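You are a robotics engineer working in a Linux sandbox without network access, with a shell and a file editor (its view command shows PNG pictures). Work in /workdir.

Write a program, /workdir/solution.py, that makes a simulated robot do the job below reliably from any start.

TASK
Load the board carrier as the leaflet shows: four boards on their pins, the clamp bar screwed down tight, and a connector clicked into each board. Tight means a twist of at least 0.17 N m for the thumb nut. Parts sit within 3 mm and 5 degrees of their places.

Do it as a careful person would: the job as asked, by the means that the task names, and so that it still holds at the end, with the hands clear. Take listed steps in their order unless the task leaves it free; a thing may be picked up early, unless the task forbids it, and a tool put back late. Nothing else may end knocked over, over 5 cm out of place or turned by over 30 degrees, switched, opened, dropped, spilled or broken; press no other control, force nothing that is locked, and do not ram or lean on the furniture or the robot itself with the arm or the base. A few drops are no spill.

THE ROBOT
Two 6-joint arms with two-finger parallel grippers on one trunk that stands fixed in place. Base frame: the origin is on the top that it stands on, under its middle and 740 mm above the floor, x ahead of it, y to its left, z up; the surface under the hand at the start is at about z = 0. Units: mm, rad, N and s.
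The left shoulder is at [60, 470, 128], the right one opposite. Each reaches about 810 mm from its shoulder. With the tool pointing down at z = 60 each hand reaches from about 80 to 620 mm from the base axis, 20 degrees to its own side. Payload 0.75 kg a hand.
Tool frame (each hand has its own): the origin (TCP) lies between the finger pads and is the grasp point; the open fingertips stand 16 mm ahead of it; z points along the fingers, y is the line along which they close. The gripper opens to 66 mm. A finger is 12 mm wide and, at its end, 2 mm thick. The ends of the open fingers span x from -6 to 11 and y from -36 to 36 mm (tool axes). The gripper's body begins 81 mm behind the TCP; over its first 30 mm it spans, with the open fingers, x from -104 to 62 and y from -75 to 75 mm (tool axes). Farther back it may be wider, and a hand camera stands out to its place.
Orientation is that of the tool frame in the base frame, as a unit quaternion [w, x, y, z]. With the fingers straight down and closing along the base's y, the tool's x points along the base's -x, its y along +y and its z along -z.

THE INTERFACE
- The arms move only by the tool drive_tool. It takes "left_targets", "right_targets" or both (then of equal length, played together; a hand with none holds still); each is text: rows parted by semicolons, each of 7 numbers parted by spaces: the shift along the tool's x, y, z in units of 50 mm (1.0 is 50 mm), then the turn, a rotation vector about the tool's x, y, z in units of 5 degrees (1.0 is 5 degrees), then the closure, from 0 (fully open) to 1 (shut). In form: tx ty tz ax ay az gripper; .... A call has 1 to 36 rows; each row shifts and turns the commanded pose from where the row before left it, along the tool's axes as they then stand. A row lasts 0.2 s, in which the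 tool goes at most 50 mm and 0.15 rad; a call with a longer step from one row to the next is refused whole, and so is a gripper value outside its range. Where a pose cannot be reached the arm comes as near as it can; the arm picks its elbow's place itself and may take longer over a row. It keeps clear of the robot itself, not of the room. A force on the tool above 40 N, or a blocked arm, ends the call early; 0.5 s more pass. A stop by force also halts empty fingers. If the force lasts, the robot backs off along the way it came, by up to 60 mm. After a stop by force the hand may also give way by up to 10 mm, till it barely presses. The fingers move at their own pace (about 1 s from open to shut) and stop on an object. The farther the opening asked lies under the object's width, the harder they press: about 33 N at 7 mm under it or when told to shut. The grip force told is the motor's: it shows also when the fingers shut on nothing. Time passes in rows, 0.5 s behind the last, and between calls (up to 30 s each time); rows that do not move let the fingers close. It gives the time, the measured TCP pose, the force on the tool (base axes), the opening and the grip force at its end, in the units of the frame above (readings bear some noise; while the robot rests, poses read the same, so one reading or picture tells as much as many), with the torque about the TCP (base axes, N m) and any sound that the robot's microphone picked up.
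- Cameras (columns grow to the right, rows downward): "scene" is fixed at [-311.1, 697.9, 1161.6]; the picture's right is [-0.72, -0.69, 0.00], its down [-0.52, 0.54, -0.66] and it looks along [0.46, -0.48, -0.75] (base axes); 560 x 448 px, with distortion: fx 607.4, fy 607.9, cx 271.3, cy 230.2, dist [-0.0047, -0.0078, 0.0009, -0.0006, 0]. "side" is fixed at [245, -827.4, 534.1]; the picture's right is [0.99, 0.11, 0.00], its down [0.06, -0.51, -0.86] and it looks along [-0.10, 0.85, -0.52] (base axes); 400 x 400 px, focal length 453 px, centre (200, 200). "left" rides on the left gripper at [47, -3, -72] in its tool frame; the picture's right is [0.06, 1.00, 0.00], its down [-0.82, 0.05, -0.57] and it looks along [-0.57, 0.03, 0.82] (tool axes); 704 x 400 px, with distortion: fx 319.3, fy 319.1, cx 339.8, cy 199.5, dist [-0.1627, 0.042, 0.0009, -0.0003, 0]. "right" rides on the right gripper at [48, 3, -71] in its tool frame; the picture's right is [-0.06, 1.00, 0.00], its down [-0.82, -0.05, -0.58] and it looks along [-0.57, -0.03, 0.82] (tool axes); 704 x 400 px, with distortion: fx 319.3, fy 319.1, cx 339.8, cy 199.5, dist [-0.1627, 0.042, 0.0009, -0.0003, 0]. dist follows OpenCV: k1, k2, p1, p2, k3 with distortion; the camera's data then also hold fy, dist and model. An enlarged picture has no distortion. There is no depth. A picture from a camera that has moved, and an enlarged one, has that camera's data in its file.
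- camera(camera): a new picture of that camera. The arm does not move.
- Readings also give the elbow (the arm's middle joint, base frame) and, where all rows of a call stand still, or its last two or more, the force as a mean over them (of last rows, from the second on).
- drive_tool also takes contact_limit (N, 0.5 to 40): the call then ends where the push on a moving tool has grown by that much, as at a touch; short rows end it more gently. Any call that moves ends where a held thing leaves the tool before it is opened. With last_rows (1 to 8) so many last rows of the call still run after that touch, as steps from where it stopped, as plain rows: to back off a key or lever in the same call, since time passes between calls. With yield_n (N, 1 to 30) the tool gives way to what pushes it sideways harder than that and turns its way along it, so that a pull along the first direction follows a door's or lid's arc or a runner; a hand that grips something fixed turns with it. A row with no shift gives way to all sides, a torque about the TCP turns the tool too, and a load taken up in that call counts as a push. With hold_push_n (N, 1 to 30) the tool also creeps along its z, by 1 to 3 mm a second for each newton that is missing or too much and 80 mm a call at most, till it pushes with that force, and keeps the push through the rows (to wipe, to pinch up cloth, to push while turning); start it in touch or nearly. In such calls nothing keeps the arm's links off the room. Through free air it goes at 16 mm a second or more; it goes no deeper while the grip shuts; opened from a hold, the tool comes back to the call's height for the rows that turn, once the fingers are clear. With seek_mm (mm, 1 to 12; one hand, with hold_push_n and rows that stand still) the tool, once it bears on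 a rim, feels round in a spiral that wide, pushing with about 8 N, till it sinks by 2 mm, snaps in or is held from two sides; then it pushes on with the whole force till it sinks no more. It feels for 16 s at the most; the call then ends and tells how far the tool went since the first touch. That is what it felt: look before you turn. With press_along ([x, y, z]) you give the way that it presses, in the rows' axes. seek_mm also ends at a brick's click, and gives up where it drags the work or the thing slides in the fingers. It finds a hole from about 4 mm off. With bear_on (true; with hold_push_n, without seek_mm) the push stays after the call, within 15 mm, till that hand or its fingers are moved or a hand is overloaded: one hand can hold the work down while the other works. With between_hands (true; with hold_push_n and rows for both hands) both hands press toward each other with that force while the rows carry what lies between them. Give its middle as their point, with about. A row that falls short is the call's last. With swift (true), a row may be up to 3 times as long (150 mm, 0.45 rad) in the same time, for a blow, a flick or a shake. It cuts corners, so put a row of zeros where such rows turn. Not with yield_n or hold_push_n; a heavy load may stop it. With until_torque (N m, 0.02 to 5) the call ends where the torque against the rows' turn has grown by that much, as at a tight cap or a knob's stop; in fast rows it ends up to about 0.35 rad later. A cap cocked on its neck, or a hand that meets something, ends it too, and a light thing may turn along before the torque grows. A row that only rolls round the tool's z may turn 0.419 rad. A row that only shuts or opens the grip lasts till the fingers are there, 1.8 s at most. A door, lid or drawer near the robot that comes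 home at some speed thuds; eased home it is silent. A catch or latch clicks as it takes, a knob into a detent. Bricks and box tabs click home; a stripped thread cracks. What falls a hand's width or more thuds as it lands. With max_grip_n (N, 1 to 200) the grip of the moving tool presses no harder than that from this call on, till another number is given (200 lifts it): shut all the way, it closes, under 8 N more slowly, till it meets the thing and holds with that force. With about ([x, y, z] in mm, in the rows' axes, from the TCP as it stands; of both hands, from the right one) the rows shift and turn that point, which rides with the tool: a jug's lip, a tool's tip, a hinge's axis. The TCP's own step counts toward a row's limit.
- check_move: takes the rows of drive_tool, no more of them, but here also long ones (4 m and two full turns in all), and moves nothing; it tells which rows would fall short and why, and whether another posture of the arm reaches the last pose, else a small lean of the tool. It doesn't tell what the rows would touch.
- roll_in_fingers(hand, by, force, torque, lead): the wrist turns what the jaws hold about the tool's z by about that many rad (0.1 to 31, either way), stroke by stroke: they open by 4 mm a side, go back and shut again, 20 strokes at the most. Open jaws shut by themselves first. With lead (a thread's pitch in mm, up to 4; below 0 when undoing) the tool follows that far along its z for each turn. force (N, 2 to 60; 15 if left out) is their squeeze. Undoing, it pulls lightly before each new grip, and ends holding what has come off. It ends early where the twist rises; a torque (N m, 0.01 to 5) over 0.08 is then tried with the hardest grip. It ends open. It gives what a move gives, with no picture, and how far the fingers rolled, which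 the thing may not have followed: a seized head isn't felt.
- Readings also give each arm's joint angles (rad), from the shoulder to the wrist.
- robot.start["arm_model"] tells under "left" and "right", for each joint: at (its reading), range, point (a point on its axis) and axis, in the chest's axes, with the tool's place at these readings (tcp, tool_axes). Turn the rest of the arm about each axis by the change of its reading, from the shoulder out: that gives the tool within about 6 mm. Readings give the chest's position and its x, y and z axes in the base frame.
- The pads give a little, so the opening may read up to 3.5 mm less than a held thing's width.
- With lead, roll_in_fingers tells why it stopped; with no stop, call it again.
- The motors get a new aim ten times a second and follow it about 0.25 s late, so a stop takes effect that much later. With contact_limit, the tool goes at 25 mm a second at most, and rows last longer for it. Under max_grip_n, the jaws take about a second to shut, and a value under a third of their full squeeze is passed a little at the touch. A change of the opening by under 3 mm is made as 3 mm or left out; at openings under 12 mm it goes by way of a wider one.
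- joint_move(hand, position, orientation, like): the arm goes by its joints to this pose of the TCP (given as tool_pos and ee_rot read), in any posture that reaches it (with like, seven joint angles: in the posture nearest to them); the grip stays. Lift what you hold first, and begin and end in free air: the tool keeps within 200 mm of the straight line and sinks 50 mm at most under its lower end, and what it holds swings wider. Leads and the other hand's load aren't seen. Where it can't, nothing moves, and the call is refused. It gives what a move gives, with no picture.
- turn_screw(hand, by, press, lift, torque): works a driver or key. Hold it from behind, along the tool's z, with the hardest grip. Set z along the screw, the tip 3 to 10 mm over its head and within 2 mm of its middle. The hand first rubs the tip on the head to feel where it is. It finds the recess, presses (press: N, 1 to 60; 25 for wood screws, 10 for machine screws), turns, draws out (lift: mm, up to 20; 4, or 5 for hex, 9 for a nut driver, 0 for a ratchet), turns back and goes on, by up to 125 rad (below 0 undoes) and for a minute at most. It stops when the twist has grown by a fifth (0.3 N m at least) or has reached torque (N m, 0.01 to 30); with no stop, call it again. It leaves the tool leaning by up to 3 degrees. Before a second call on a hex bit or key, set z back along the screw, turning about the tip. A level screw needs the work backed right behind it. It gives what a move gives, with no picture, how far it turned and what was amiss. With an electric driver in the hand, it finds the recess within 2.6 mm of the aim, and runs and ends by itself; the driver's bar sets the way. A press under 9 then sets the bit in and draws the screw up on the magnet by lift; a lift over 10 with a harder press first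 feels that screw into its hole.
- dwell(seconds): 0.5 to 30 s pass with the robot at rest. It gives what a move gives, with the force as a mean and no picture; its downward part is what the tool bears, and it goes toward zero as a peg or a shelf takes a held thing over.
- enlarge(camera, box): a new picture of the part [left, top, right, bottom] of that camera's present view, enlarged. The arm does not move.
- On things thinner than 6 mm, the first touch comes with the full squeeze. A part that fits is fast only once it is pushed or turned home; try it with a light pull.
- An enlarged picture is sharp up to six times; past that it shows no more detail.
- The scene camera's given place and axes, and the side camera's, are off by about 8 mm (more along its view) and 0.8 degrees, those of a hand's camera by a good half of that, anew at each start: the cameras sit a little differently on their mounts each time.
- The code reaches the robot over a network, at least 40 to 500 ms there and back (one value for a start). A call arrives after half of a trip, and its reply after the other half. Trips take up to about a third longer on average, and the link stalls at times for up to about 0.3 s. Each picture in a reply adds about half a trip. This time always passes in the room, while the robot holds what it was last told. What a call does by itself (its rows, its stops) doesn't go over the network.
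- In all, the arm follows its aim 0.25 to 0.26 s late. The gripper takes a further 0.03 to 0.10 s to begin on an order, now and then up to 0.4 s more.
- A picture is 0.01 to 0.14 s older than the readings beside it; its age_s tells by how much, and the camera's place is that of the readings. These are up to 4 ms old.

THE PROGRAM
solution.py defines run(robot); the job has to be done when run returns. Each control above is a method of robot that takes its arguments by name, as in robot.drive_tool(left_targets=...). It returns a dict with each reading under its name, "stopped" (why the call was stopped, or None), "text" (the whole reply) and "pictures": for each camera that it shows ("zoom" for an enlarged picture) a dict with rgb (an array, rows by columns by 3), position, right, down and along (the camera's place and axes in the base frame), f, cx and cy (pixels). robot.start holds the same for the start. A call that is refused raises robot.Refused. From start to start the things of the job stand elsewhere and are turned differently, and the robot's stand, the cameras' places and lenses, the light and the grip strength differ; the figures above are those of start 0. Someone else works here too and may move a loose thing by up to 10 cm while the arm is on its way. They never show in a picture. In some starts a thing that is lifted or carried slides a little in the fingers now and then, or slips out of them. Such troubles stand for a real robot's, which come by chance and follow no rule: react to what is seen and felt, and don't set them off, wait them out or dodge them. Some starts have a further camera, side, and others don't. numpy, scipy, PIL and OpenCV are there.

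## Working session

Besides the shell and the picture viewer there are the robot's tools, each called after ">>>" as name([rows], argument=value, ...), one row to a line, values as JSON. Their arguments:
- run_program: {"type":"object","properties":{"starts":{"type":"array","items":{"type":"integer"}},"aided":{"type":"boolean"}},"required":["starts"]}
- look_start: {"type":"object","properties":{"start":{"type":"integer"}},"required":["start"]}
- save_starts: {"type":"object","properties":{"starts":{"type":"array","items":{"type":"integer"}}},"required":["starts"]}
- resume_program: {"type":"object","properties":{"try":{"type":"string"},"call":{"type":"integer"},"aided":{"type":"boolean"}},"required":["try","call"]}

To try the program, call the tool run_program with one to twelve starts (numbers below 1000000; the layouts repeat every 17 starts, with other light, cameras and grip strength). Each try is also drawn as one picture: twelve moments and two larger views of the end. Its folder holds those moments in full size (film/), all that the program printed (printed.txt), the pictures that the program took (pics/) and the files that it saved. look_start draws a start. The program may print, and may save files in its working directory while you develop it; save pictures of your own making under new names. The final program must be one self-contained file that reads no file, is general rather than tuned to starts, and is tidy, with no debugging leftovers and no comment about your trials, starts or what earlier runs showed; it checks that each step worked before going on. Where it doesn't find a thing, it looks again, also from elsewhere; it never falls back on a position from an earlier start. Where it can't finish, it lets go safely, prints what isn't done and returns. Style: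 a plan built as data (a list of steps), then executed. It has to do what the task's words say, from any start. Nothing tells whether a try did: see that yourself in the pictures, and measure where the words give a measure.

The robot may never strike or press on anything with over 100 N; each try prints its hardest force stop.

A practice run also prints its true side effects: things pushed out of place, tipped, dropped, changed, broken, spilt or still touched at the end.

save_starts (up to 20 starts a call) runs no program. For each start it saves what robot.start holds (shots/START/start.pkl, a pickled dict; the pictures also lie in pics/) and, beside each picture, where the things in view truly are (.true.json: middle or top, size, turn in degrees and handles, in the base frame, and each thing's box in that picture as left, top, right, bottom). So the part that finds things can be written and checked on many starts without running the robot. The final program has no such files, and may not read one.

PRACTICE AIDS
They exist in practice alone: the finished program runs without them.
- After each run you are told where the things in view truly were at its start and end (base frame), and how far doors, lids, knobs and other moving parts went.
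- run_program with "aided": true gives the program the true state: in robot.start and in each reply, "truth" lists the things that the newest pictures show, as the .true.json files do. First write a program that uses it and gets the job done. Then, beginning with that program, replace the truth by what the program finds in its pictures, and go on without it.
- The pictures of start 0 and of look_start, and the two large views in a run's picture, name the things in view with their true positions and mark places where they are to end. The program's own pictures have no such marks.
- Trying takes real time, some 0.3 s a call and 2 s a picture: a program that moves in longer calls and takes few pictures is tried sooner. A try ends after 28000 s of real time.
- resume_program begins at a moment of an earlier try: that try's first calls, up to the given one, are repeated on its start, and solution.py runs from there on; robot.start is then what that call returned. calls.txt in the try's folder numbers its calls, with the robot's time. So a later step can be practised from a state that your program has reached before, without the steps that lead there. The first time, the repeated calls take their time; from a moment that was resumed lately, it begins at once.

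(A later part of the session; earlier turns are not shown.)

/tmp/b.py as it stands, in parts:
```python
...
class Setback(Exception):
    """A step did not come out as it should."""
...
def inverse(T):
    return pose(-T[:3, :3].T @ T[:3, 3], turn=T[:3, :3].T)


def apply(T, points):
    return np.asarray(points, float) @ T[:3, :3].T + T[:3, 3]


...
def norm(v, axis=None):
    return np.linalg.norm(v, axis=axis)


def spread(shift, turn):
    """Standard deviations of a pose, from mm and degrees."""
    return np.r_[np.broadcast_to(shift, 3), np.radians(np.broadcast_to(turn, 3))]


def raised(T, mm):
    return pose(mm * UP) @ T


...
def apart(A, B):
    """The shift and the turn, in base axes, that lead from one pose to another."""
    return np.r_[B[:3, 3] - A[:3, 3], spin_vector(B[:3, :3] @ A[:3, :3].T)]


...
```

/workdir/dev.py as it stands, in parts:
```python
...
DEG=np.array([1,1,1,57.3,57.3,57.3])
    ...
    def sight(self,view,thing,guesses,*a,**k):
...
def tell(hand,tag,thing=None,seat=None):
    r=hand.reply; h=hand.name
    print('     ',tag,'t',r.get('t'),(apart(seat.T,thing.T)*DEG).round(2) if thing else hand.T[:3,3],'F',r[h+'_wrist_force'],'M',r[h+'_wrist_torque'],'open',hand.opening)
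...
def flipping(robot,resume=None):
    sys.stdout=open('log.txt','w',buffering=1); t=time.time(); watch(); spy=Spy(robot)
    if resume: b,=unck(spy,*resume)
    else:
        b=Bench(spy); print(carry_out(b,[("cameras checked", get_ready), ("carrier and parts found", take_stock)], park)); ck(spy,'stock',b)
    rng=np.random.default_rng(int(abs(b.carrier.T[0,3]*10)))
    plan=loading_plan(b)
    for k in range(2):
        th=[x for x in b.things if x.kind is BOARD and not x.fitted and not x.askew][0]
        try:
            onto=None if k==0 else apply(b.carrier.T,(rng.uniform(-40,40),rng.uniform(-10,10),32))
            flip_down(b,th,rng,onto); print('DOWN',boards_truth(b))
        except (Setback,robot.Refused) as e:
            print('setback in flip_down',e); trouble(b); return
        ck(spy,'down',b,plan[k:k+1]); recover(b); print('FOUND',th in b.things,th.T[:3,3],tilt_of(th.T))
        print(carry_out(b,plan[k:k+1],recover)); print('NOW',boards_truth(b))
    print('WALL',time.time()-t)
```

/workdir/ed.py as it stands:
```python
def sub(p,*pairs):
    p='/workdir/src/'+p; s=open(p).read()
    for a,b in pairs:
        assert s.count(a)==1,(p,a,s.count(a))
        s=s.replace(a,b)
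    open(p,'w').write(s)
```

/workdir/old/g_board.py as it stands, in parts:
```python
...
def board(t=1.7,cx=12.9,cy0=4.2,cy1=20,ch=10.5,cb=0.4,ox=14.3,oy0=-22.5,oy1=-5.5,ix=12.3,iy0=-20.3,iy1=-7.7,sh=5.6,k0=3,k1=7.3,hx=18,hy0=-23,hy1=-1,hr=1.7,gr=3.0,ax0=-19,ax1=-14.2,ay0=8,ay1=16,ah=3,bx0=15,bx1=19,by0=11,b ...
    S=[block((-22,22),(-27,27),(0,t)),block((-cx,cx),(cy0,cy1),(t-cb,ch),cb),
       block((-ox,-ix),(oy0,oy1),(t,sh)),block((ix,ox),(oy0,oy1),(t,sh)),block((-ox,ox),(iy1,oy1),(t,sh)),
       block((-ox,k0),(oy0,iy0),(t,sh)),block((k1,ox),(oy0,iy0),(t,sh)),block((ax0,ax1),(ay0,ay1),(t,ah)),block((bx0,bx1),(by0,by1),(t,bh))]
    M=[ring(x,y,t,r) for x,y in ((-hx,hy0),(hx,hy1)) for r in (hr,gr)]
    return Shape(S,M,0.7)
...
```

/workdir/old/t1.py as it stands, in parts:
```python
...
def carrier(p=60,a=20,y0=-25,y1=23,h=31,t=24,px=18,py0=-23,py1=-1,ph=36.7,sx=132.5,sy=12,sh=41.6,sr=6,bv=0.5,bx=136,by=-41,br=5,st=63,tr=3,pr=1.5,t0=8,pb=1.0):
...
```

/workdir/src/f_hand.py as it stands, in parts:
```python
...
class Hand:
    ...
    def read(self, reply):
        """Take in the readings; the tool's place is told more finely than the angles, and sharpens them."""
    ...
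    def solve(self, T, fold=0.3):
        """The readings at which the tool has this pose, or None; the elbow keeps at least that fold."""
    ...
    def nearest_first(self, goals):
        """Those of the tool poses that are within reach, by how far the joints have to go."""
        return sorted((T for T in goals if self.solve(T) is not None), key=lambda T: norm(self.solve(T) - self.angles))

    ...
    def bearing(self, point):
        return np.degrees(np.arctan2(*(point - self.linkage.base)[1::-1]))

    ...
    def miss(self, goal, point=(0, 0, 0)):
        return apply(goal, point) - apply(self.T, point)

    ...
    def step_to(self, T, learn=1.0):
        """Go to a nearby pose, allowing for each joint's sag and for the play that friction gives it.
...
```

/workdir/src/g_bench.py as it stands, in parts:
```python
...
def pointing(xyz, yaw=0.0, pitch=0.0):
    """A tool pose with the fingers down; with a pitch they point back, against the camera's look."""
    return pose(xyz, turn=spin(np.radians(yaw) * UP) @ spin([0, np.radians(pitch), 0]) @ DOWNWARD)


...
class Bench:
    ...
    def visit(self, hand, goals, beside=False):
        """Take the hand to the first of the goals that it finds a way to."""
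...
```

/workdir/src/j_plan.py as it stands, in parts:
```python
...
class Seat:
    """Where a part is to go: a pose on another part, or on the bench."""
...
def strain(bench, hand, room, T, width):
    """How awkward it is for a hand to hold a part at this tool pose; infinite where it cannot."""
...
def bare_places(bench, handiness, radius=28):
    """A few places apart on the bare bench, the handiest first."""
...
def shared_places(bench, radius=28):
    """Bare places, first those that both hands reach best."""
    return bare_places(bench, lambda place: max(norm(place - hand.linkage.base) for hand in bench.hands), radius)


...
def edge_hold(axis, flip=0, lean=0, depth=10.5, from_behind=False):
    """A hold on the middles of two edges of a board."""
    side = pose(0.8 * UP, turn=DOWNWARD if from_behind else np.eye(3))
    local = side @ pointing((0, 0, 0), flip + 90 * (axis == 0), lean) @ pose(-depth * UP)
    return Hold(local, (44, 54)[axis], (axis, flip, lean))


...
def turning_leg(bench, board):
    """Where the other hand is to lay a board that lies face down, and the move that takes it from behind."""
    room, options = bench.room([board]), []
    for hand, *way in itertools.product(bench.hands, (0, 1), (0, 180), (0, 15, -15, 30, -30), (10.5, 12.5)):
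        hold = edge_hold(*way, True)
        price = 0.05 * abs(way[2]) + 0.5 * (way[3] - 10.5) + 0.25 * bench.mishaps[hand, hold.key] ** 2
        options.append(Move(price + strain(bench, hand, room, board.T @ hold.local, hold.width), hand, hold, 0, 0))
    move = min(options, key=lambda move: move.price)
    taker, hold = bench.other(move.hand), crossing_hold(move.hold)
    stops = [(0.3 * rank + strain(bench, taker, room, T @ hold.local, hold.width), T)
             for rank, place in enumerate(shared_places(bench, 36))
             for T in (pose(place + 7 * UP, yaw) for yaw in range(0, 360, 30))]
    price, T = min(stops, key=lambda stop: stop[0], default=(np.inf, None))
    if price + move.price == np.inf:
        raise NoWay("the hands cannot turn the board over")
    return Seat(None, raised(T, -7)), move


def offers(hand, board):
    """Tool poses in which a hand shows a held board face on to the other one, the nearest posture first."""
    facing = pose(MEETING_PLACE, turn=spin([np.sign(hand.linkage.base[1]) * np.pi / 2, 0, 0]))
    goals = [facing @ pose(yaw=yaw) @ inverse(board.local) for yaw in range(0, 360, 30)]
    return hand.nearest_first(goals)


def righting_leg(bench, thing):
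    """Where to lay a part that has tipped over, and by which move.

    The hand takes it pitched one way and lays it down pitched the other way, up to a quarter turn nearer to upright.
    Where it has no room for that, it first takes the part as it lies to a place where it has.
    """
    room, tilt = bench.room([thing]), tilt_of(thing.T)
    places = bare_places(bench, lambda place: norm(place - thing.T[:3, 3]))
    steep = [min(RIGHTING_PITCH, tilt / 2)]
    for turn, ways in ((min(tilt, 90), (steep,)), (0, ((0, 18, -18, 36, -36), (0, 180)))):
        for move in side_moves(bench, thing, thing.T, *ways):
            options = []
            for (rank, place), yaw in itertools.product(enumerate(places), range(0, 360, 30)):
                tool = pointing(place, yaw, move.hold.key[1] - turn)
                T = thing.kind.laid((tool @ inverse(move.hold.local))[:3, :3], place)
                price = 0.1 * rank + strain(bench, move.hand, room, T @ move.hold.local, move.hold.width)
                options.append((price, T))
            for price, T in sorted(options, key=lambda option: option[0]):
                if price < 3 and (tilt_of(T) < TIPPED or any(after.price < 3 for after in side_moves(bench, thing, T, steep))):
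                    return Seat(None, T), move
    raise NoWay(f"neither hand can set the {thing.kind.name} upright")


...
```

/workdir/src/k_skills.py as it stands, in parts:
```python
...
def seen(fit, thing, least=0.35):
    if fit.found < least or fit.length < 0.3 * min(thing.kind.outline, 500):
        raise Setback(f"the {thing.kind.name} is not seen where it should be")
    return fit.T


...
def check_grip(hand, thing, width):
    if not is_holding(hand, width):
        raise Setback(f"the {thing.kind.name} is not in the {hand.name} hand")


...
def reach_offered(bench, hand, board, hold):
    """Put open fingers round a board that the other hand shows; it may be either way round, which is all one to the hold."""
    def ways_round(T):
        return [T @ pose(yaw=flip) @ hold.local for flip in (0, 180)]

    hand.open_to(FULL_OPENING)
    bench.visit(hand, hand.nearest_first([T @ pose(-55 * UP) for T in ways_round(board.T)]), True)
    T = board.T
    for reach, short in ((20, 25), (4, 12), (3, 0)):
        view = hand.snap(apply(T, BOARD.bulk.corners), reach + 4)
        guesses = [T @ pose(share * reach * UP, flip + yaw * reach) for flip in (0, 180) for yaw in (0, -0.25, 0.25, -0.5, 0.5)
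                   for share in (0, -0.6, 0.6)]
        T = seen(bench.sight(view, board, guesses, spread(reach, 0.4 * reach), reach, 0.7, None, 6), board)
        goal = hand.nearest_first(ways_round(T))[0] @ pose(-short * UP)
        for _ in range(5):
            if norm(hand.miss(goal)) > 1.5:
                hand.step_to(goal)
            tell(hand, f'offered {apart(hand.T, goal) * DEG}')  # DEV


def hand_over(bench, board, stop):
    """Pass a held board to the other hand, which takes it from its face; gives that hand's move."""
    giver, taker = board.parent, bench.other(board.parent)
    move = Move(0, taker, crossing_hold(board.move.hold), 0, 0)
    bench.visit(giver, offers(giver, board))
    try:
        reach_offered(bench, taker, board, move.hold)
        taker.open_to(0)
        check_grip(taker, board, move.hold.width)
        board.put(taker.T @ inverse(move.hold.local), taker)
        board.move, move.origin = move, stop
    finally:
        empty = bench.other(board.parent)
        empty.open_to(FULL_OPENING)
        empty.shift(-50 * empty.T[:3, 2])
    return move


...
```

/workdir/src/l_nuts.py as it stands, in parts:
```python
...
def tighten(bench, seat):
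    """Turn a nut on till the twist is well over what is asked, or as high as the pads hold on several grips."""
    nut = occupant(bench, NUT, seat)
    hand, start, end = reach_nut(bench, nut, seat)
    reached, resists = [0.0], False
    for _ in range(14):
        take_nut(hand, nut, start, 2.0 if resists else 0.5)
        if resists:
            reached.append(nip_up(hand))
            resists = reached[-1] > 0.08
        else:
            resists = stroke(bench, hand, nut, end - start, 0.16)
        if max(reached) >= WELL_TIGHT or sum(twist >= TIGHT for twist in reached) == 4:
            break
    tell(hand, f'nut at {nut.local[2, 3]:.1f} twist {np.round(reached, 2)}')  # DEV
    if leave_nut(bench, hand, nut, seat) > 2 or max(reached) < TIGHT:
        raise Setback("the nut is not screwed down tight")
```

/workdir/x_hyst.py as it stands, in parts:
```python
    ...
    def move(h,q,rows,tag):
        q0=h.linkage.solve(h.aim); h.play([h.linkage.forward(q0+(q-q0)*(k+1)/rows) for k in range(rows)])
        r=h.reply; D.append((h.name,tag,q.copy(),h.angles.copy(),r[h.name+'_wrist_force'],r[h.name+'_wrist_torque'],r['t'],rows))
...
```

```bash
cd /workdir && awk '/stock/{p=1} p' runs/054_start113/log.txt | grep -v "lower \|slack\|find_ca\|sight_car\|inspect\|confirm" | sed 's/ F \[.*M \[[^]]*\]//' | cut -c1-190 | tail -n +1 | head -150
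```

```text
CK 88 stock
 47 see_resti l board f=0.78 L=811 at [384.4 208.4  11. ] yaw -93.3 tilt 0.2 d [-0.7  0.1 -1.   0.  -0.2 -0.2] 0.2s
 48 see_resti l board f=0.77 L=803 at [384.2 208.5  11.3] yaw -93.3 tilt 0.2 d [-0.2  0.1  0.3  0.1 -0.2 -0. ] 0.2s
 49 reach_off r board f=0.61 L=259 at [288.6  -9.9 203.2] yaw -1.2 tilt 91.5 d [-0.5 -9.7 -2.4 -2.2 -0.4 -1.4] 0.2s
      offered [ 0.29  0.23  0.53  0.05 -0.07  0.06] t 248.2 [287.54 -44.83 203.57] open 66.0
      offered [ 0.29  0.23  0.53  0.05 -0.07  0.06] t 248.2 [287.54 -44.83 203.57] open 66.0
      offered [ 0.29  0.23  0.53  0.05 -0.07  0.06] t 248.2 [287.54 -44.83 203.57] open 66.0
      offered [ 0.29  0.23  0.53  0.05 -0.07  0.06] t 248.2 [287.54 -44.83 203.57] open 66.0
      offered [ 0.29  0.23  0.53  0.05 -0.07  0.06] t 248.2 [287.54 -44.83 203.57] open 66.0
 50 reach_off r board f=0.66 L=254 at [288.2 -10.  203.4] yaw -0.9 tilt 91.6 d [-0.3 -0.1  0.2 -0.1 -0.   0.3] 0.2s
      offered [ 0.56 -0.69  1.06 -0.14 -0.36  0.36] t 250.4 [287.33 -31.01 202.93] open 66.0
      offered [ 0.56 -0.69  1.06 -0.14 -0.36  0.36] t 250.4 [287.33 -31.01 202.93] open 66.0
      offered [ 0.56 -0.69  1.06 -0.14 -0.36  0.36] t 250.4 [287.33 -31.01 202.93] open 66.0
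      offered [ 0.56 -0.69  1.06 -0.14 -0.36  0.36] t 250.4 [287.33 -31.01 202.93] open 66.0
      offered [ 0.56 -0.69  1.06 -0.14 -0.36  0.36] t 250.4 [287.33 -31.01 202.93] open 66.0
 51 reach_off r board f=0.69 L=250 at [288.2 -10.  203. ] yaw -0.9 tilt 91.7 d [-0.  -0.  -0.3 -0.1  0.1 -0.1] 0.2s
      offered [ 0.1  -0.21  0.47 -0.18 -0.15  0.28] t 252.6 [287.96 -19.51 202.86] open 66.0
      offered [ 0.1  -0.21  0.47 -0.18 -0.15  0.28] t 252.6 [287.96 -19.51 202.86] open 66.0
      offered [ 0.1  -0.21  0.47 -0.18 -0.15  0.28] t 252.6 [287.96 -19.51 202.86] open 66.0
      offered [ 0.1  -0.21  0.47 -0.18 -0.15  0.28] t 252.6 [287.96 -19.51 202.86] open 66.0
      offered [ 0.1  -0.21  0.47 -0.18 -0.15  0.28] t 252.6 [287.96 -19.51 202.86] open 66.0
DOWN [([306.0, 289.0, 17.0], -95.0, [12.0, 23.0]), ([297.0, 215.0, 17.0], -100.0, [12.0, 23.0]), ([389.0, 279.0, 17.0], -98.0, [12.0, 23.0]), ([123.0, 1.0, 4.0], 78.0, [-6.0, 15.0])]
CK 127 down
 52 fit_falle l board f=0.18 L=903 at [123.5  -3.3  -5.8] yaw 168.5 tilt 1.2 d [ -7.   -5.3 -19.8  -1.6   0.9 168.5] 0.4s
 53 fit_falle l board f=0.18 L=905 at [123.   -6.6  -8.7] yaw 168.0 tilt 18.9 d [ -7.5  -8.8 -31.   -2.1   1.5 168. ] 0.4s
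 54 fit_falle l board f=0.20 L=822 at [128.8   7.7  27.3] yaw 78.5 tilt 15.7 d [-1.7  5.9  4.9  0.4  3.9 78.4] 0.4s
 55 fit_falle l board f=0.14 L=901 at [129.5   5.9  11.4] yaw 77.4 tilt 18.5 d [-0.7  3.9 -9.4 -1.4 -0.5 77.8] 0.3s
 56 fit_falle l board f=0.15 L=868 at [126.   15.6  25.2] yaw -102.7 tilt 19.7 d [  -4.7   13.6    4.4    0.2   -3.1 -101.9] 0.4s
 57 fit_falle l board f=0.58 L=259 at [128.5   0.7  10.3] yaw 78.4 tilt 172.3 d [ -2.   -1.3 -14.4  -6.2  -5.6  78.3] 0.3s
 58 fit_falle l board f=0.75 L=259 at [128.3   0.8  10.2] yaw 78.6 tilt 168.6 d [ -2.2  -1.4 -15.    2.6   2.9  78.5] 0.3s
 59 fit_falle l board f=0.68 L=260 at [128.3   0.8  10.2] yaw -101.4 tilt 168.6 d [  -2.2   -1.   -19.3   -3.1    2.8 -101.4] 0.3s
 60 fit_falle l board f=0.51 L=312 at [128.5  -0.   12.2] yaw 74.3 tilt 165.1 d [ -2.2  -2.  -15.5  -1.4  -1.4  74.7] 0.4s
 61 fit_falle l board f=0.40 L=312 at [129.6   6.9  15.2] yaw -102.2 tilt 165.5 d [  -0.7    4.9  -12.5    1.5   -0.7 -101.9] 0.3s
 62 fit_falle l board f=0.74 L=259 at [128.3   0.8  10.1] yaw 78.5 tilt 168.9 d [ 0.  -0.  -0.   0.1  0.3 -0.1] 0.5s
 63 fit_falle l board f=0.17 L=902 at [123.7  -3.1  -2.8] yaw 168.5 tilt 1.5 d [ -4.8  -3.9 -16.8  -2.2  -0.2 168.5] 0.4s
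 64 fit_falle l board f=0.16 L=813 at [128.6   0.   10.2] yaw -101.4 tilt 13.8 d [   0.1   -1.   -12.1   -3.     3.8 -101.3] 0.4s
 65 fit_falle l board f=0.18 L=821 at [128.9   7.   28.3] yaw 78.5 tilt 15.5 d [ 0.4  6.5  6.   0.5  4.  78.4] 0.4s
 66 fit_falle l board f=0.14 L=900 at [129.7   6.1  14.7] yaw 77.5 tilt 18.6 d [ 1.5  5.3 -6.1 -1.5 -0.4 78. ] 0.4s
 67 fit_falle l board f=0.15 L=872 at [130.2   9.3  16.6] yaw -102.5 tilt 20.2 d [   1.5    8.5   -4.2   -1.3   -2.4 -102.2] 0.4s
 68 fit_falle l board f=0.55 L=259 at [128.6   0.   11.6] yaw 78.6 tilt 171.8 d [  0.1  -0.7 -13.1  -6.4  -6.1  78.4] 0.4s
 69 fit_falle l board f=0.75 L=259 at [128.4   0.2  11.5] yaw 78.6 tilt 168.7 d [ -0.   -0.8 -13.7   2.8   3.   78.5] 0.3s
 70 fit_falle l board f=0.68 L=260 at [128.4   0.2  11.5] yaw -101.5 tilt 168.7 d [  -0.    -0.4  -18.    -3.1    3.  -101.4] 0.3s
 71 fit_falle l board f=0.48 L=312 at [127.8   0.9  17. ] yaw 74.2 tilt 163.1 d [ -0.9   0.1 -10.7  -2.6   0.4  74.7] 0.3s
 72 fit_falle l board f=0.48 L=311 at [128.7   0.   15.5] yaw -106.3 tilt 164.1 d [   0.5   -0.8  -12.2   -2.1    1.2 -106.9] 0.3s
 73 fit_falle l board f=0.76 L=259 at [128.5   0.2  11.5] yaw 78.5 tilt 169.0 d [ 0.  -0.  -0.   0.   0.3 -0.1] 0.5s
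 74 cross_che l board f=0.81 L=282 at [128.3   0.5   9.7] yaw 78.6 tilt 169.3 d [  1.7 -13.5 -26.8   0.2   0.5   0. ] 0.1s
FOUND True [128.26   0.45   9.86] 169.26133481279288
CK 135 board 4 on its pins
== board left 44 (0, 0) 0.0 False 169 135
 75 see_resti l board f=0.81 L=248 at [127.3   1.3   9.8] yaw 78.4 tilt 168.9 d [-0.9  0.8 -0.1  0.3 -0.4 -0.2] 0.1s
 76 see_resti l board f=0.76 L=243 at [127.2   1.4  10.1] yaw 78.3 tilt 169.1 d [-0.1  0.1  0.3  0.   0.1 -0.1] 0.1s
 77 reach_off r board f=0.74 L=800 at [288.1 -11.8 200.5] yaw 178.5 tilt 85.8 d [  0.3 -10.8  -1.2  -5.4  -0.8   1.1] 0.3s
      offered [ 0.56 -0.03 -1.55  0.13  0.33  0.12] t 364.5 [288.01 -47.97 204.77] open 66.0
      offered [ 0.28 -0.79  0.56  0.42 -0.26  0.08] t 366.0 [288.3  -47.22 202.65] open 66.0
      offered [ 0.28 -0.79  0.56  0.42 -0.26  0.08] t 366.0 [288.3  -47.22 202.65] open 66.0
      offered [ 0.28 -0.79  0.56  0.42 -0.26  0.08] t 366.0 [288.3  -47.22 202.65] open 66.0
      offered [ 0.28 -0.79  0.56  0.42 -0.26  0.08] t 366.0 [288.3  -47.22 202.65] open 66.0
 78 reach_off r board f=0.77 L=823 at [288.7 -12.  200.9] yaw 178.4 tilt 85.7 d [ 0.6 -0.2  0.3 -0.1  0.1 -0. ] 0.3s
      offered [ 0.18 -0.18  1.26  0.32 -0.36 -0.01] t 368.3 [288.83 -35.04 201.36] open 66.0
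      offered [ 0.18 -0.18  1.26  0.32 -0.36 -0.01] t 368.3 [288.83 -35.04 201.36] open 66.0
      offered [ 0.18 -0.18  1.26  0.32 -0.36 -0.01] t 368.3 [288.83 -35.04 201.36] open 66.0
      offered [ 0.18 -0.18  1.26  0.32 -0.36 -0.01] t 368.3 [288.83 -35.04 201.36] open 66.0
      offered [ 0.18 -0.18  1.26  0.32 -0.36 -0.01] t 368.3 [288.83 -35.04 201.36] open 66.0
 79 reach_off r board f=0.75 L=815 at [288.6 -12.2 201. ] yaw 178.4 tilt 85.6 d [-0.  -0.2  0.1 -0.  -0.  -0. ] 0.3s
      offered [-0.12  0.45  1.26  0.3  -0.37 -0.  ] t 370.7 [288.92 -23.95 200.58] open 66.0
      offered [-0.12  0.45  1.26  0.3  -0.37 -0.  ] t 370.7 [288.92 -23.95 200.58] open 66.0
      offered [-0.12  0.45  1.26  0.3  -0.37 -0.  ] t 370.7 [288.92 -23.95 200.58] open 66.0
      offered [-0.12  0.45  1.26  0.3  -0.37 -0.  ] t 370.7 [288.92 -23.95 200.58] open 66.0
      offered [-0.12  0.45  1.26  0.3  -0.37 -0.  ] t 370.7 [288.92 -23.95 200.58] open 66.0
 80 fit_falle r board f=0.72 L=813 at [108.2 -79.5   0.9] yaw -179.9 tilt 0.8 d [  -1.8    0.5  -13.1   -0.1    1.3 -179.9] 0.4s
 81 fit_falle r board f=0.43 L=792 at [108.9 -76.2  -4.1] yaw 178.3 tilt 15.1 d [ -1.1   3.6 -26.5  -3.8  -4.7 178.3] 0.4s
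 82 fit_falle r board f=0.46 L=852 at [108.1 -77.4  -0.8] yaw -179.7 tilt 17.2 d [  -1.9    2.9  -23.2   -0.9   -1.3 -179.7] 0.4s
 83 fit_falle r board f=0.72 L=838 at [108.2 -79.4   0.7] yaw 179.8 tilt 1.8 d [ -1.5   0.6 -20.1  25.7  -1.1 178.1] 0.4s
 84 fit_falle r board f=0.62 L=900 at [108.1 -80.    1.7] yaw -179.7 tilt 2.7 d [  -2.2    0.   -19.1   23.9    0.8 -178.2] 0.4s
 85 fit_falle r board f=0.77 L=252 at [108.1 -79.6   2.6] yaw 0.0 tilt 179.5 d [ -1.9   0.4 -22.1   0.4  -0.2   0. ] 0.3s
 86 fit_falle r board f=0.69 L=243 at [108.2 -82.3   4.1] yaw 0.4 tilt 170.5 d [ -1.8  -2.5 -21.2   5.5  -0.1   0.4] 0.3s
 87 fit_falle r board f=0.68 L=236 at [108.1 -82.2   2.6] yaw -179.6 tilt 168.3 d [  -1.9   -2.   -26.9   -0.     5.2 -179.5] 0.3s
 88 fit_falle r board f=0.59 L=297 at [107.5 -80.    4.2] yaw -179.8 tilt 167.6 d [ -2.7  -0.  -23.5   4.3   2.8 179.7] 0.3s
 89 fit_falle r board f=0.62 L=297 at [108.3 -81.1   6.5] yaw 179.9 tilt 171.2 d [  -1.5   -1.1  -21.2    9.8   -1.  -179.7] 0.3s
 90 fit_falle r board f=0.72 L=830 at [108.2 -79.5   0.9] yaw -179.9 tilt 0.9 d [-0.  -0.1  0.2  0.1  1.6  0.3] 0.6s
 91 fit_falle r board f=0.75 L=813 at [108.2 -78.9   0.9] yaw -180.0 tilt 0.8 d [   0.     0.5  -13.1    0.4    1.1 -180. ] 0.4s
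 92 fit_falle r board f=0.46 L=758 at [108.2 -78.9   2. ] yaw -179.8 tilt 16.7 d [   0.     0.3  -20.3    0.7    2.  -179.8] 0.4s
 93 fit_falle r board f=0.45 L=850 at [108.1 -73.6  -6. ] yaw -179.7 tilt 21.4 d [  -0.1    6.   -28.3   -0.9    5.4 -179.7] 0.4s
 94 fit_falle r board f=0.75 L=838 at [108.2 -78.8   0.7] yaw 179.9 tilt 1.3 d [   0.3    0.6  -20.1  -26.6    1.3 -178. ] 0.4s
 95 fit_falle r board f=0.38 L=891 at [107.9 -82.1   7.2] yaw -179.8 tilt 10.9 d [ -0.5  -2.7 -13.6 -11.2  -1.3 179.6] 0.4s
 96 fit_falle r board f=0.86 L=251 at [108.1 -79.    2.7] yaw 0.0 tilt 179.5 d [ -0.    0.4 -22.    0.5  -0.3   0. ] 0.3s
 97 fit_falle r board f=0.66 L=242 at [108.2 -81.8   4.4] yaw 0.4 tilt 170.5 d [  0.1  -2.6 -20.9   5.5   0.1   0.4] 0.3s
 98 fit_falle r board f=0.65 L=238 at [108.3 -82.    4.9] yaw -179.6 tilt 170.3 d [   0.1   -2.4  -24.6   -0.2    8.3 -179.5] 0.3s
 99 fit_falle r board f=0.56 L=297 at [107.6 -81.1   4.3] yaw -179.8 tilt 167.6 d [ -0.8  -1.7 -23.4   4.3   2.8 179.7] 0.3s
100 fit_falle r board f=0.60 L=297 at [108.3 -80.4   6.3] yaw 179.9 tilt 171.7 d [   0.3   -1.   -21.4   10.6   -0.7 -179.7] 0.3s
101 fit_falle r board f=0.75 L=856 at [108.2 -78.9   0.9] yaw -180.0 tilt 0.8 d [-0.  -0.1  0.2 -0.1  0.8  0.1] 0.6s
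102 cross_che r board f=0.75 L=886 at [108.2 -80.3  -0.8] yaw 180.0 tilt 0.7 d [  1.6  11.8 -27.2  -0.1   1.    0.1] 0.2s
== board right 26 (180, 0) 1.0 True 1 189
103 see_resti r board f=0.73 L=814 at [107.2 -80.    0. ] yaw -179.9 tilt 0.8 d [-0.9  0.2 -0.3  0.1 -0.3  0.1] 0.2s
104 see_resti r board f=0.72 L=810 at [107.2 -80.4   0.3] yaw -179.8 tilt 0.6 d [-0.1 -0.4  0.2 -0.2  0.   0.1] 0.1s
105 see_held r board f=0.75 L=600 at [296.2 -92.   73. ] yaw -92.7 tilt 1.7 d [-0.5 -0.9  0.1  0.2  1.1 -0.3] 0.1s
106 see_resti r carri f=0.75 L=947 at [301.1  -3.   -0.8] yaw -92.2 tilt 0.4 d [-2.5 -2.7 -0.8  0.4  0.   0.1] 0.2s
107 see_held r board f=0.68 L=596 at [297.7 -93.   47.3] yaw -92.1 tilt 0.1 d [ 0.1 -0.   0.3 -0.1 -0.1 -0. ] 0.1s
108 see_resti r carri f=0.73 L=807 at [300.7  -3.3  -0.8] yaw -92.1 tilt 0.4 d [-0.4 -0.3 -0.8  0.4 -0.1  0.1] 0.2s
      lined t 476.1 [-0.06  0.14  7.64  0.04 -0.02  0.03] open 24.9
      stands t 482.5 [ 0.45  0.25 -0.15  0.11 -0.29  0.19] open 24.9
109 see_held r board f=0.69 L=600 at [297.8 -93.3  31. ] yaw -91.9 tilt 0.4 d [ 0.1 -0.1  0.4 -0.2  0.2  0.1] 0.2s
110 see_resti r carri f=0.69 L=588 at [300.6  -3.5  -1.1] yaw -92.1 tilt 0.4 d [-0.1 -0.2 -1.1  0.3 -0.2  0.1] 0.2s
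      looked t 482.5 [ 0.62  0.4   0.52 -0.08 -0.08  0.2 ] open 24.9
111 see_resti r carri f=0.70 L=1655 at [301.   -3.3  -1.5] yaw -92.3 tilt 0.5 d [ 0.5  0.2 -1.5  0.5 -0.  -0.2] 0.3s
112 see_resti r board f=0.68 L=813 at [297.5 -93.7  30.3] yaw -92.0 tilt 0.4 d [ 0.1 -0.1  0.5  0.   0.4  0.3] 0.2s
      seated t 493.2 [ 0.1  -0.12  0.54 -0.51  0.36  0.3 ] open 41.8
done: board 4 on its pins
[]
NOW [([306.0, 289.0, 17.0], -95.0, [12.0, 23.0]), ([297.0, 215.0, 17.0], -100.0, [12.0, 23.0]), ([389.0, 279.0, 17.0], -98.0, [12.0, 23.0]), ([292.0, -91.0, 37.0], -93.0, [32.0, 43.0])]
113 see_resti l board f=0.78 L=814 at [392.3 282.2  11.2] yaw -97.3 tilt 0.3 d [-0.5 -0.  -0.8  0.1 -0.3 -0.2] 0.2s
114 see_resti l board f=0.78 L=804 at [391.8 282.2  11.3] yaw -97.3 tilt 0.2 d [-0.5 -0.   0.1  0.2 -0.2 -0. ] 0.1s
115 reach_off r board f=0.62 L=258 at [289.3 -10.8 198.4] yaw -1.5 tilt 91.0 d [  0.7 -10.4  -1.   -2.2  -0.3  -1.4] 0.3s
      offered [ 1.42  0.93  0.71  0.55 -0.22  0.13] t 545.0 [287.01 -46.45 198.35] open 66.0
      offered [ 1.35 -0.09  1.53  0.4   0.07 -0.1 ] t 546.4 [287.07 -45.43 197.53] open 66.0
      offered [ 0.43  0.19 -0.06  0.    0.02 -0.1 ] t 547.5 [288.   -45.71 199.12] open 66.0
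      offered [ 0.43  0.19 -0.06  0.    0.02 -0.1 ] t 547.5 [288.   -45.71 199.12] open 66.0
      offered [ 0.43  0.19 -0.06  0.    0.02 -0.1 ] t 547.5 [288.   -45.71 199.12] open 66.0
116 reach_off r board f=0.66 L=254 at [289.9 -11.3 198.5] yaw -1.3 tilt 91.4 d [ 0.6 -0.4  0.1 -0.4  0.1  0.2] 0.2s
      offered [ 0.56 -0.05  1.65  0.29 -0.17  0.09] t 549.9 [288.86 -32.9  197.37] open 66.0
      offered [ 0.33 -0.38  1.97  0.37  0.02  0.04] t 551.1 [289.09 -32.57 197.05] open 66.0
      offered [ 0.34 -0.35  1.26  0.3  -0.32  0.06] t 552.2 [289.08 -32.61 197.76] open 66.0
      offered [ 0.34 -0.35  1.26  0.3  -0.32  0.06] t 552.2 [289.08 -32.61 197.76] open 66.0
      offered [ 0.34 -0.35  1.26  0.3  -0.32  0.06] t 552.2 [289.08 -32.61 197.76] open 66.0
117 reach_off r board f=0.67 L=251 at [289.7 -11.4 198.9] yaw -1.3 tilt 91.4 d [-0.2 -0.2  0.4 -0.  -0.   0. ] 0.2s
      offered [-0.4   1.36  0.21  0.23 -0.03  0.15] t 554.5 [289.92 -22.48 198.89] open 66.0
      offered [-0.4   1.36  0.21  0.23 -0.03  0.15] t 554.5 [289.92 -22.48 198.89] open 66.0
      offered [-0.4   1.36  0.21  0.23 -0.03  0.15] t 554.5 [289.92 -22.48 198.89] open 66.0
      offered [-0.4   1.36  0.21  0.23 -0.03  0.15] t 554.5 [289.92 -22.48 198.89] open 66.0
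      offered [-0.4   1.36  0.21  0.23 -0.03  0.15] t 554.5 [289.92 -22.48 198.89] open 66.0
DOWN [([306.0, 289.0, 17.0], -95.0, [12.0, 23.0]), ([297.0, 215.0, 17.0], -100.0, [12.0, 23.0]), ([289.0, -25.0, 37.0], 94.0, [32.0, 43.0]), ([292.0, -91.0, 37.0], -93.0, [32.0, 43.0])]
CK 264 down
118 see_resti r carri f=0.59 L=3324 at [301.7  -2.7  -0.5] yaw -92.2 tilt 0.2 d [ 0.7  0.6 -0.5  0.2  0.1  0.1] 0.3s
119 fit_falle r board f=0.20 L=875 at [292.3 -30.6  49.8] yaw 95.4 tilt 2.9 d [ -2.8  -4.8 -12.2   3.3   0.5  95.4] 0.8s
120 fit_falle r board f=0.14 L=632 at [281.2 -10.3  78.2] yaw 169.7 tilt 19.0 d [-13.9  15.1   7.9  -1.5   1.6 169.7] 0.7s
121 fit_falle r board f=0.15 L=843 at [286.8 -61.6  35.4] yaw 0.7 tilt 18.3 d [ -8.3 -35.6 -34.9  -0.3   0.7   0.7] 0.7s
122 fit_falle r board f=0.14 L=849 at [283.4 -59.2  42.7] yaw 9.6 tilt 17.8 d [-11.4 -33.4 -26.1   0.3  -0.2   9.5] 0.7s
123 fit_falle r board f=0.21 L=906 at [292.3 -29.6  50.4] yaw 95.0 tilt 14.9 d [ -2.9  -3.9 -18.4  -1.9   3.2  95.2] 0.7s
124 fit_falle r board f=0.76 L=294 at [294.2 -26.4  41. ] yaw 94.0 tilt 178.9 d [ -0.8  -0.7 -31.7  -1.2  -0.4  94. ] 0.6s
125 fit_falle r board f=0.46 L=202 at [295.6 -21.4  33.5] yaw 93.5 tilt 167.1 d [  0.5   4.1 -39.7   0.2   3.3  93.4] 0.6s
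126 fit_falle r board f=0.34 L=255 at [292.2 -27.4  41.9] yaw -91.1 tilt 165.9 d [ -2.8  -1.5 -35.6   0.3   1.8 -91.1] 0.6s
127 fit_falle r board f=0.53 L=302 at [293.9 -24.5  39.3] yaw -85.1 tilt 163.2 d [ -1.3   1.2 -36.4  -0.6   3.  -84.5] 0.6s
128 fit_falle r board f=0.46 L=302 at [294.3 -28.4  39.6] yaw 96.0 tilt 166.3 d [ -0.5  -2.6 -36.1   0.7   3.4  96.6] 0.6s
129 fit_falle r board f=0.76 L=295 at [294.  -27.3  42. ] yaw 94.5 tilt 179.5 d [-0.2 -0.9  0.9  0.9  1.   0.5] 0.5s
130 fit_falle r board f=0.26 L=865 at [294.7 -25.5  38.4] yaw -86.0 tilt 1.1 d [  0.5   0.9 -23.6   0.5  -1.2 -86. ] 0.7s
131 fit_falle r board f=0.12 L=792 at [289.5 -30.5  48.2] yaw -91.5 tilt 16.9 d [ -4.8  -4.3 -22.1  -0.7   1.  -91.5] 0.6s
132 fit_falle r board f=0.16 L=435 at [291.2 -22.1  25.8] yaw -177.0 tilt 17.3 d [  -3.1    4.6  -44.6    2.6   -1.1 -177. ] 0.6s
133 fit_falle r board f=0.18 L=897 at [292.4 -37.   50.2] yaw -84.1 tilt 19.3 d [ -1.6 -10.6 -18.6  -2.4   3.5 -82.8] 0.6s
134 fit_falle r board f=0.21 L=901 at [292.7 -28.1  48.3] yaw 94.9 tilt 17.6 d [ -1.8  -1.7 -20.5   0.9   1.9  95.4] 0.6s
135 fit_falle r board f=0.70 L=295 at [294.5 -26.5  41. ] yaw 94.6 tilt 179.5 d [  0.3  -0.1 -31.7   0.6  -0.2  94.6] 0.6s
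```

View /workdir/runs/054_start113/film.png

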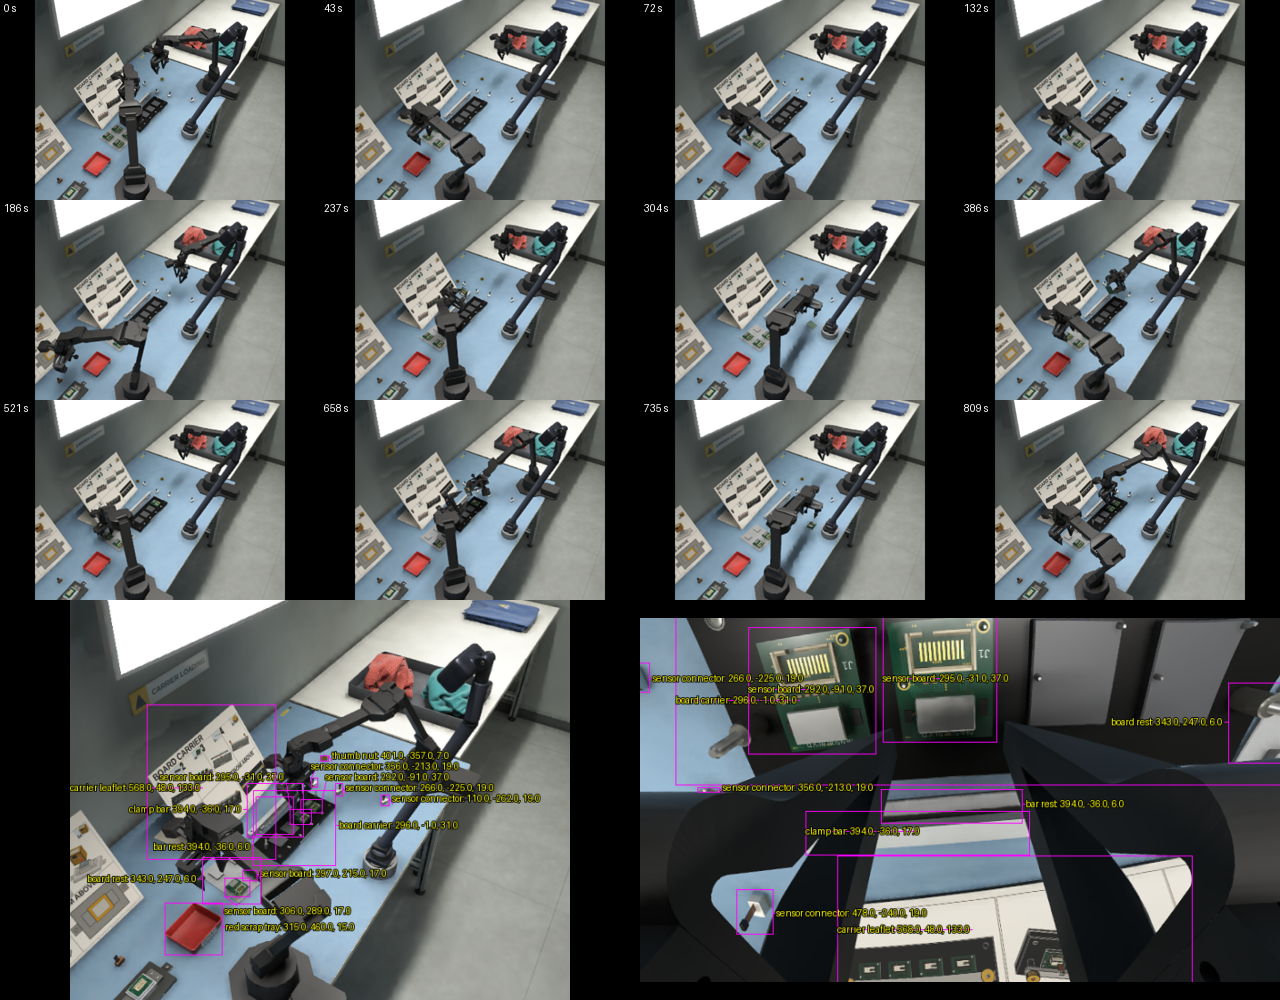

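```bash
cd /workdir && grep WALL runs/054_start113/log.txt; nproc; python3 - <<'E'
from ed import sub
sub('k_skills.py',
 ('''        guesses = [T @ pose(share * reach * UP, flip + yaw * reach) for flip in (0, 180) for yaw in (0, -0.25, 0.25, -0.5, 0.5)
                   for share in (0, -0.6, 0.6)]
        T = seen(bench.sight(view, board, guesses, spread(reach, 0.4 * reach), reach, 0.7, None, 6), board)
        goal = hand.nearest_first(ways_round(T))[0] @ pose(-short * UP)
        for _ in range(5):
            if norm(hand.miss(goal)) > 1.5:
                hand.step_to(goal)
            tell(hand, f'offered {apart(hand.T, goal) * DEG}')  # DEV
''','''        guesses = [T @ pose(mm * UP, flip + yaw) for flip in (0, 180) for mm in reach * np.array([0, -0.6, 0.6])
                   for yaw in reach * np.array([0, -0.25, 0.25, -0.5, 0.5])]
        T = seen(bench.sight(view, board, guesses, spread(reach, 0.4 * reach), reach, 0.7, None, 6), board)
        goal = min(ways_round(T), key=lambda goal: norm(apart(hand.T, goal)[3:])) @ pose(-short * UP)
        for _ in range(6):
            hand.step_to(goal)
            tell(hand, f'offered {apart(hand.T, goal) * DEG}')  # DEV
            if norm(hand.miss(goal)) < 1.5:
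                break
    if norm(hand.miss(goal)) > 3:
        raise Setback(f"the {hand.name} hand did not get round the board")
'''),
 ('''    """Put open fingers round a board that the other hand shows; it may be either way round, which is all one to the hold."""''',
  '''    """Put open fingers round a board that the other hand shows; the hold is the same whichever way round it is."""'''),
 ('''    bench.visit(giver, offers(giver, board))
    try:
''','''    bench.visit(giver, offers(giver, board))
    check_grip(giver, board, board.move.hold.width)
    try:
'''))
sub('j_plan.py',
 ('''    goals = [facing @ pose(yaw=yaw) @ inverse(board.local) for yaw in range(0, 360, 30)]
    return hand.nearest_first(goals)
''','''    return hand.nearest_first([facing @ pose(yaw=yaw) @ inverse(board.local) for yaw in range(0, 360, 30)])
'''),
 ('''    for hand, *way in itertools.product(bench.hands, (0, 1), (0, 180), (0, 15, -15, 30, -30), (10.5, 12.5)):
        hold = edge_hold(*way, True)
        price = 0.05 * abs(way[2]) + 0.5 * (way[3] - 10.5) + 0.25 * bench.mishaps[hand, hold.key] ** 2
''','''    ways = itertools.product(bench.hands, (0, 1), (0, 180), (0, 15, -15, 30, -30), (10.5, 12.5))
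    for hand, axis, flip, lean, depth in ways:
        hold = edge_hold(axis, flip, lean, depth, True)
        price = 0.05 * abs(lean) + 0.5 * depth + 0.25 * bench.mishaps[hand, hold.key] ** 2
'''),
 ('''    stops = [(0.3 * rank + strain(bench, taker, room, T @ hold.local, hold.width), T)
             for rank, place in enumerate(shared_places(bench, 36))
             for T in (pose(place + 7 * UP, yaw) for yaw in range(0, 360, 30))]
''','''    stops = [(0.3 * rank + strain(bench, taker, room, raised(T, 7) @ hold.local, hold.width), T)
             for rank, place in enumerate(shared_places(bench, 36))
             for T in (pose(place, yaw) for yaw in range(0, 360, 30))]
'''),
 ("    return Seat(None, raised(T, -7)), move","    return Seat(None, T), move"))
sub('l_nuts.py',
 ('''        raise Setback("the nut is not screwed down tight")
''','''        raise Setback("the nut is not screwed down tight")
    print(f"the nut took a twist of {max(reached):.2f} N m")
'''))
s=open('dev.py').read()
s=s.replace("onto=None if k==0 else apply(b.carrier.T,(rng.uniform(-40,40),rng.uniform(-10,10),32))",
"""far=bare_places(b,lambda p:norm(p-[330,-260,0]),36)
            onto=[[far[0] if far else None,np.r_[th.T[:2,3]*[0.85,0.8],12],None][rng.integers(3)],apply(b.carrier.T,(rng.uniform(-30,60)*np.sign(b.carrier.T[1,0]),rng.choice([-45,0,45])+rng.uniform(-12,12),34))][k]
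            if onto is not None and not any(b.hands[1].solve(pointing(onto+z*UP,b.hands[1].bearing(onto)),0.4) is not None for z in (60,)): onto=None
            print('ONTO',onto)""")
open('dev.py','w').write(s)
E
cat > t19.py <<'E'
import dev
E
python3 t19.py; P=runs/053_start106; ls $P/pics | grep png | sed 's/.png//' | tr '\n' ' ' | cut -c900-
```

```text
WALL 1114.487434387207
2
501_zoom 530_zoom 536_left 538_left 540_left 542_left 544_left 550_right 552_right 554_right 556_right 558_right 562_zoom 565_zoom 566_zoom 569_zoom 570_zoom 572_zoom 573_zoom 575_zoom 576_zoom 579_zoom 599_zoom 605_zoom 655_zoom 659_zoom 663_zoom 671_zoom 675_zoom 683_zoom 693_zoom 696_zoom 700_zoom 708_zoom 710_zoom 719_zoom 728_zoom 731_zoom 735_zoom 743_zoom 746_zoom 756_zoom 769_zoom 773_zoom 778_zoom 785_zoom 790_zoom 807_zoom 811_zoom 816_zoom 824_zoom 827_zoom 833_zoom 844_zoom 
```

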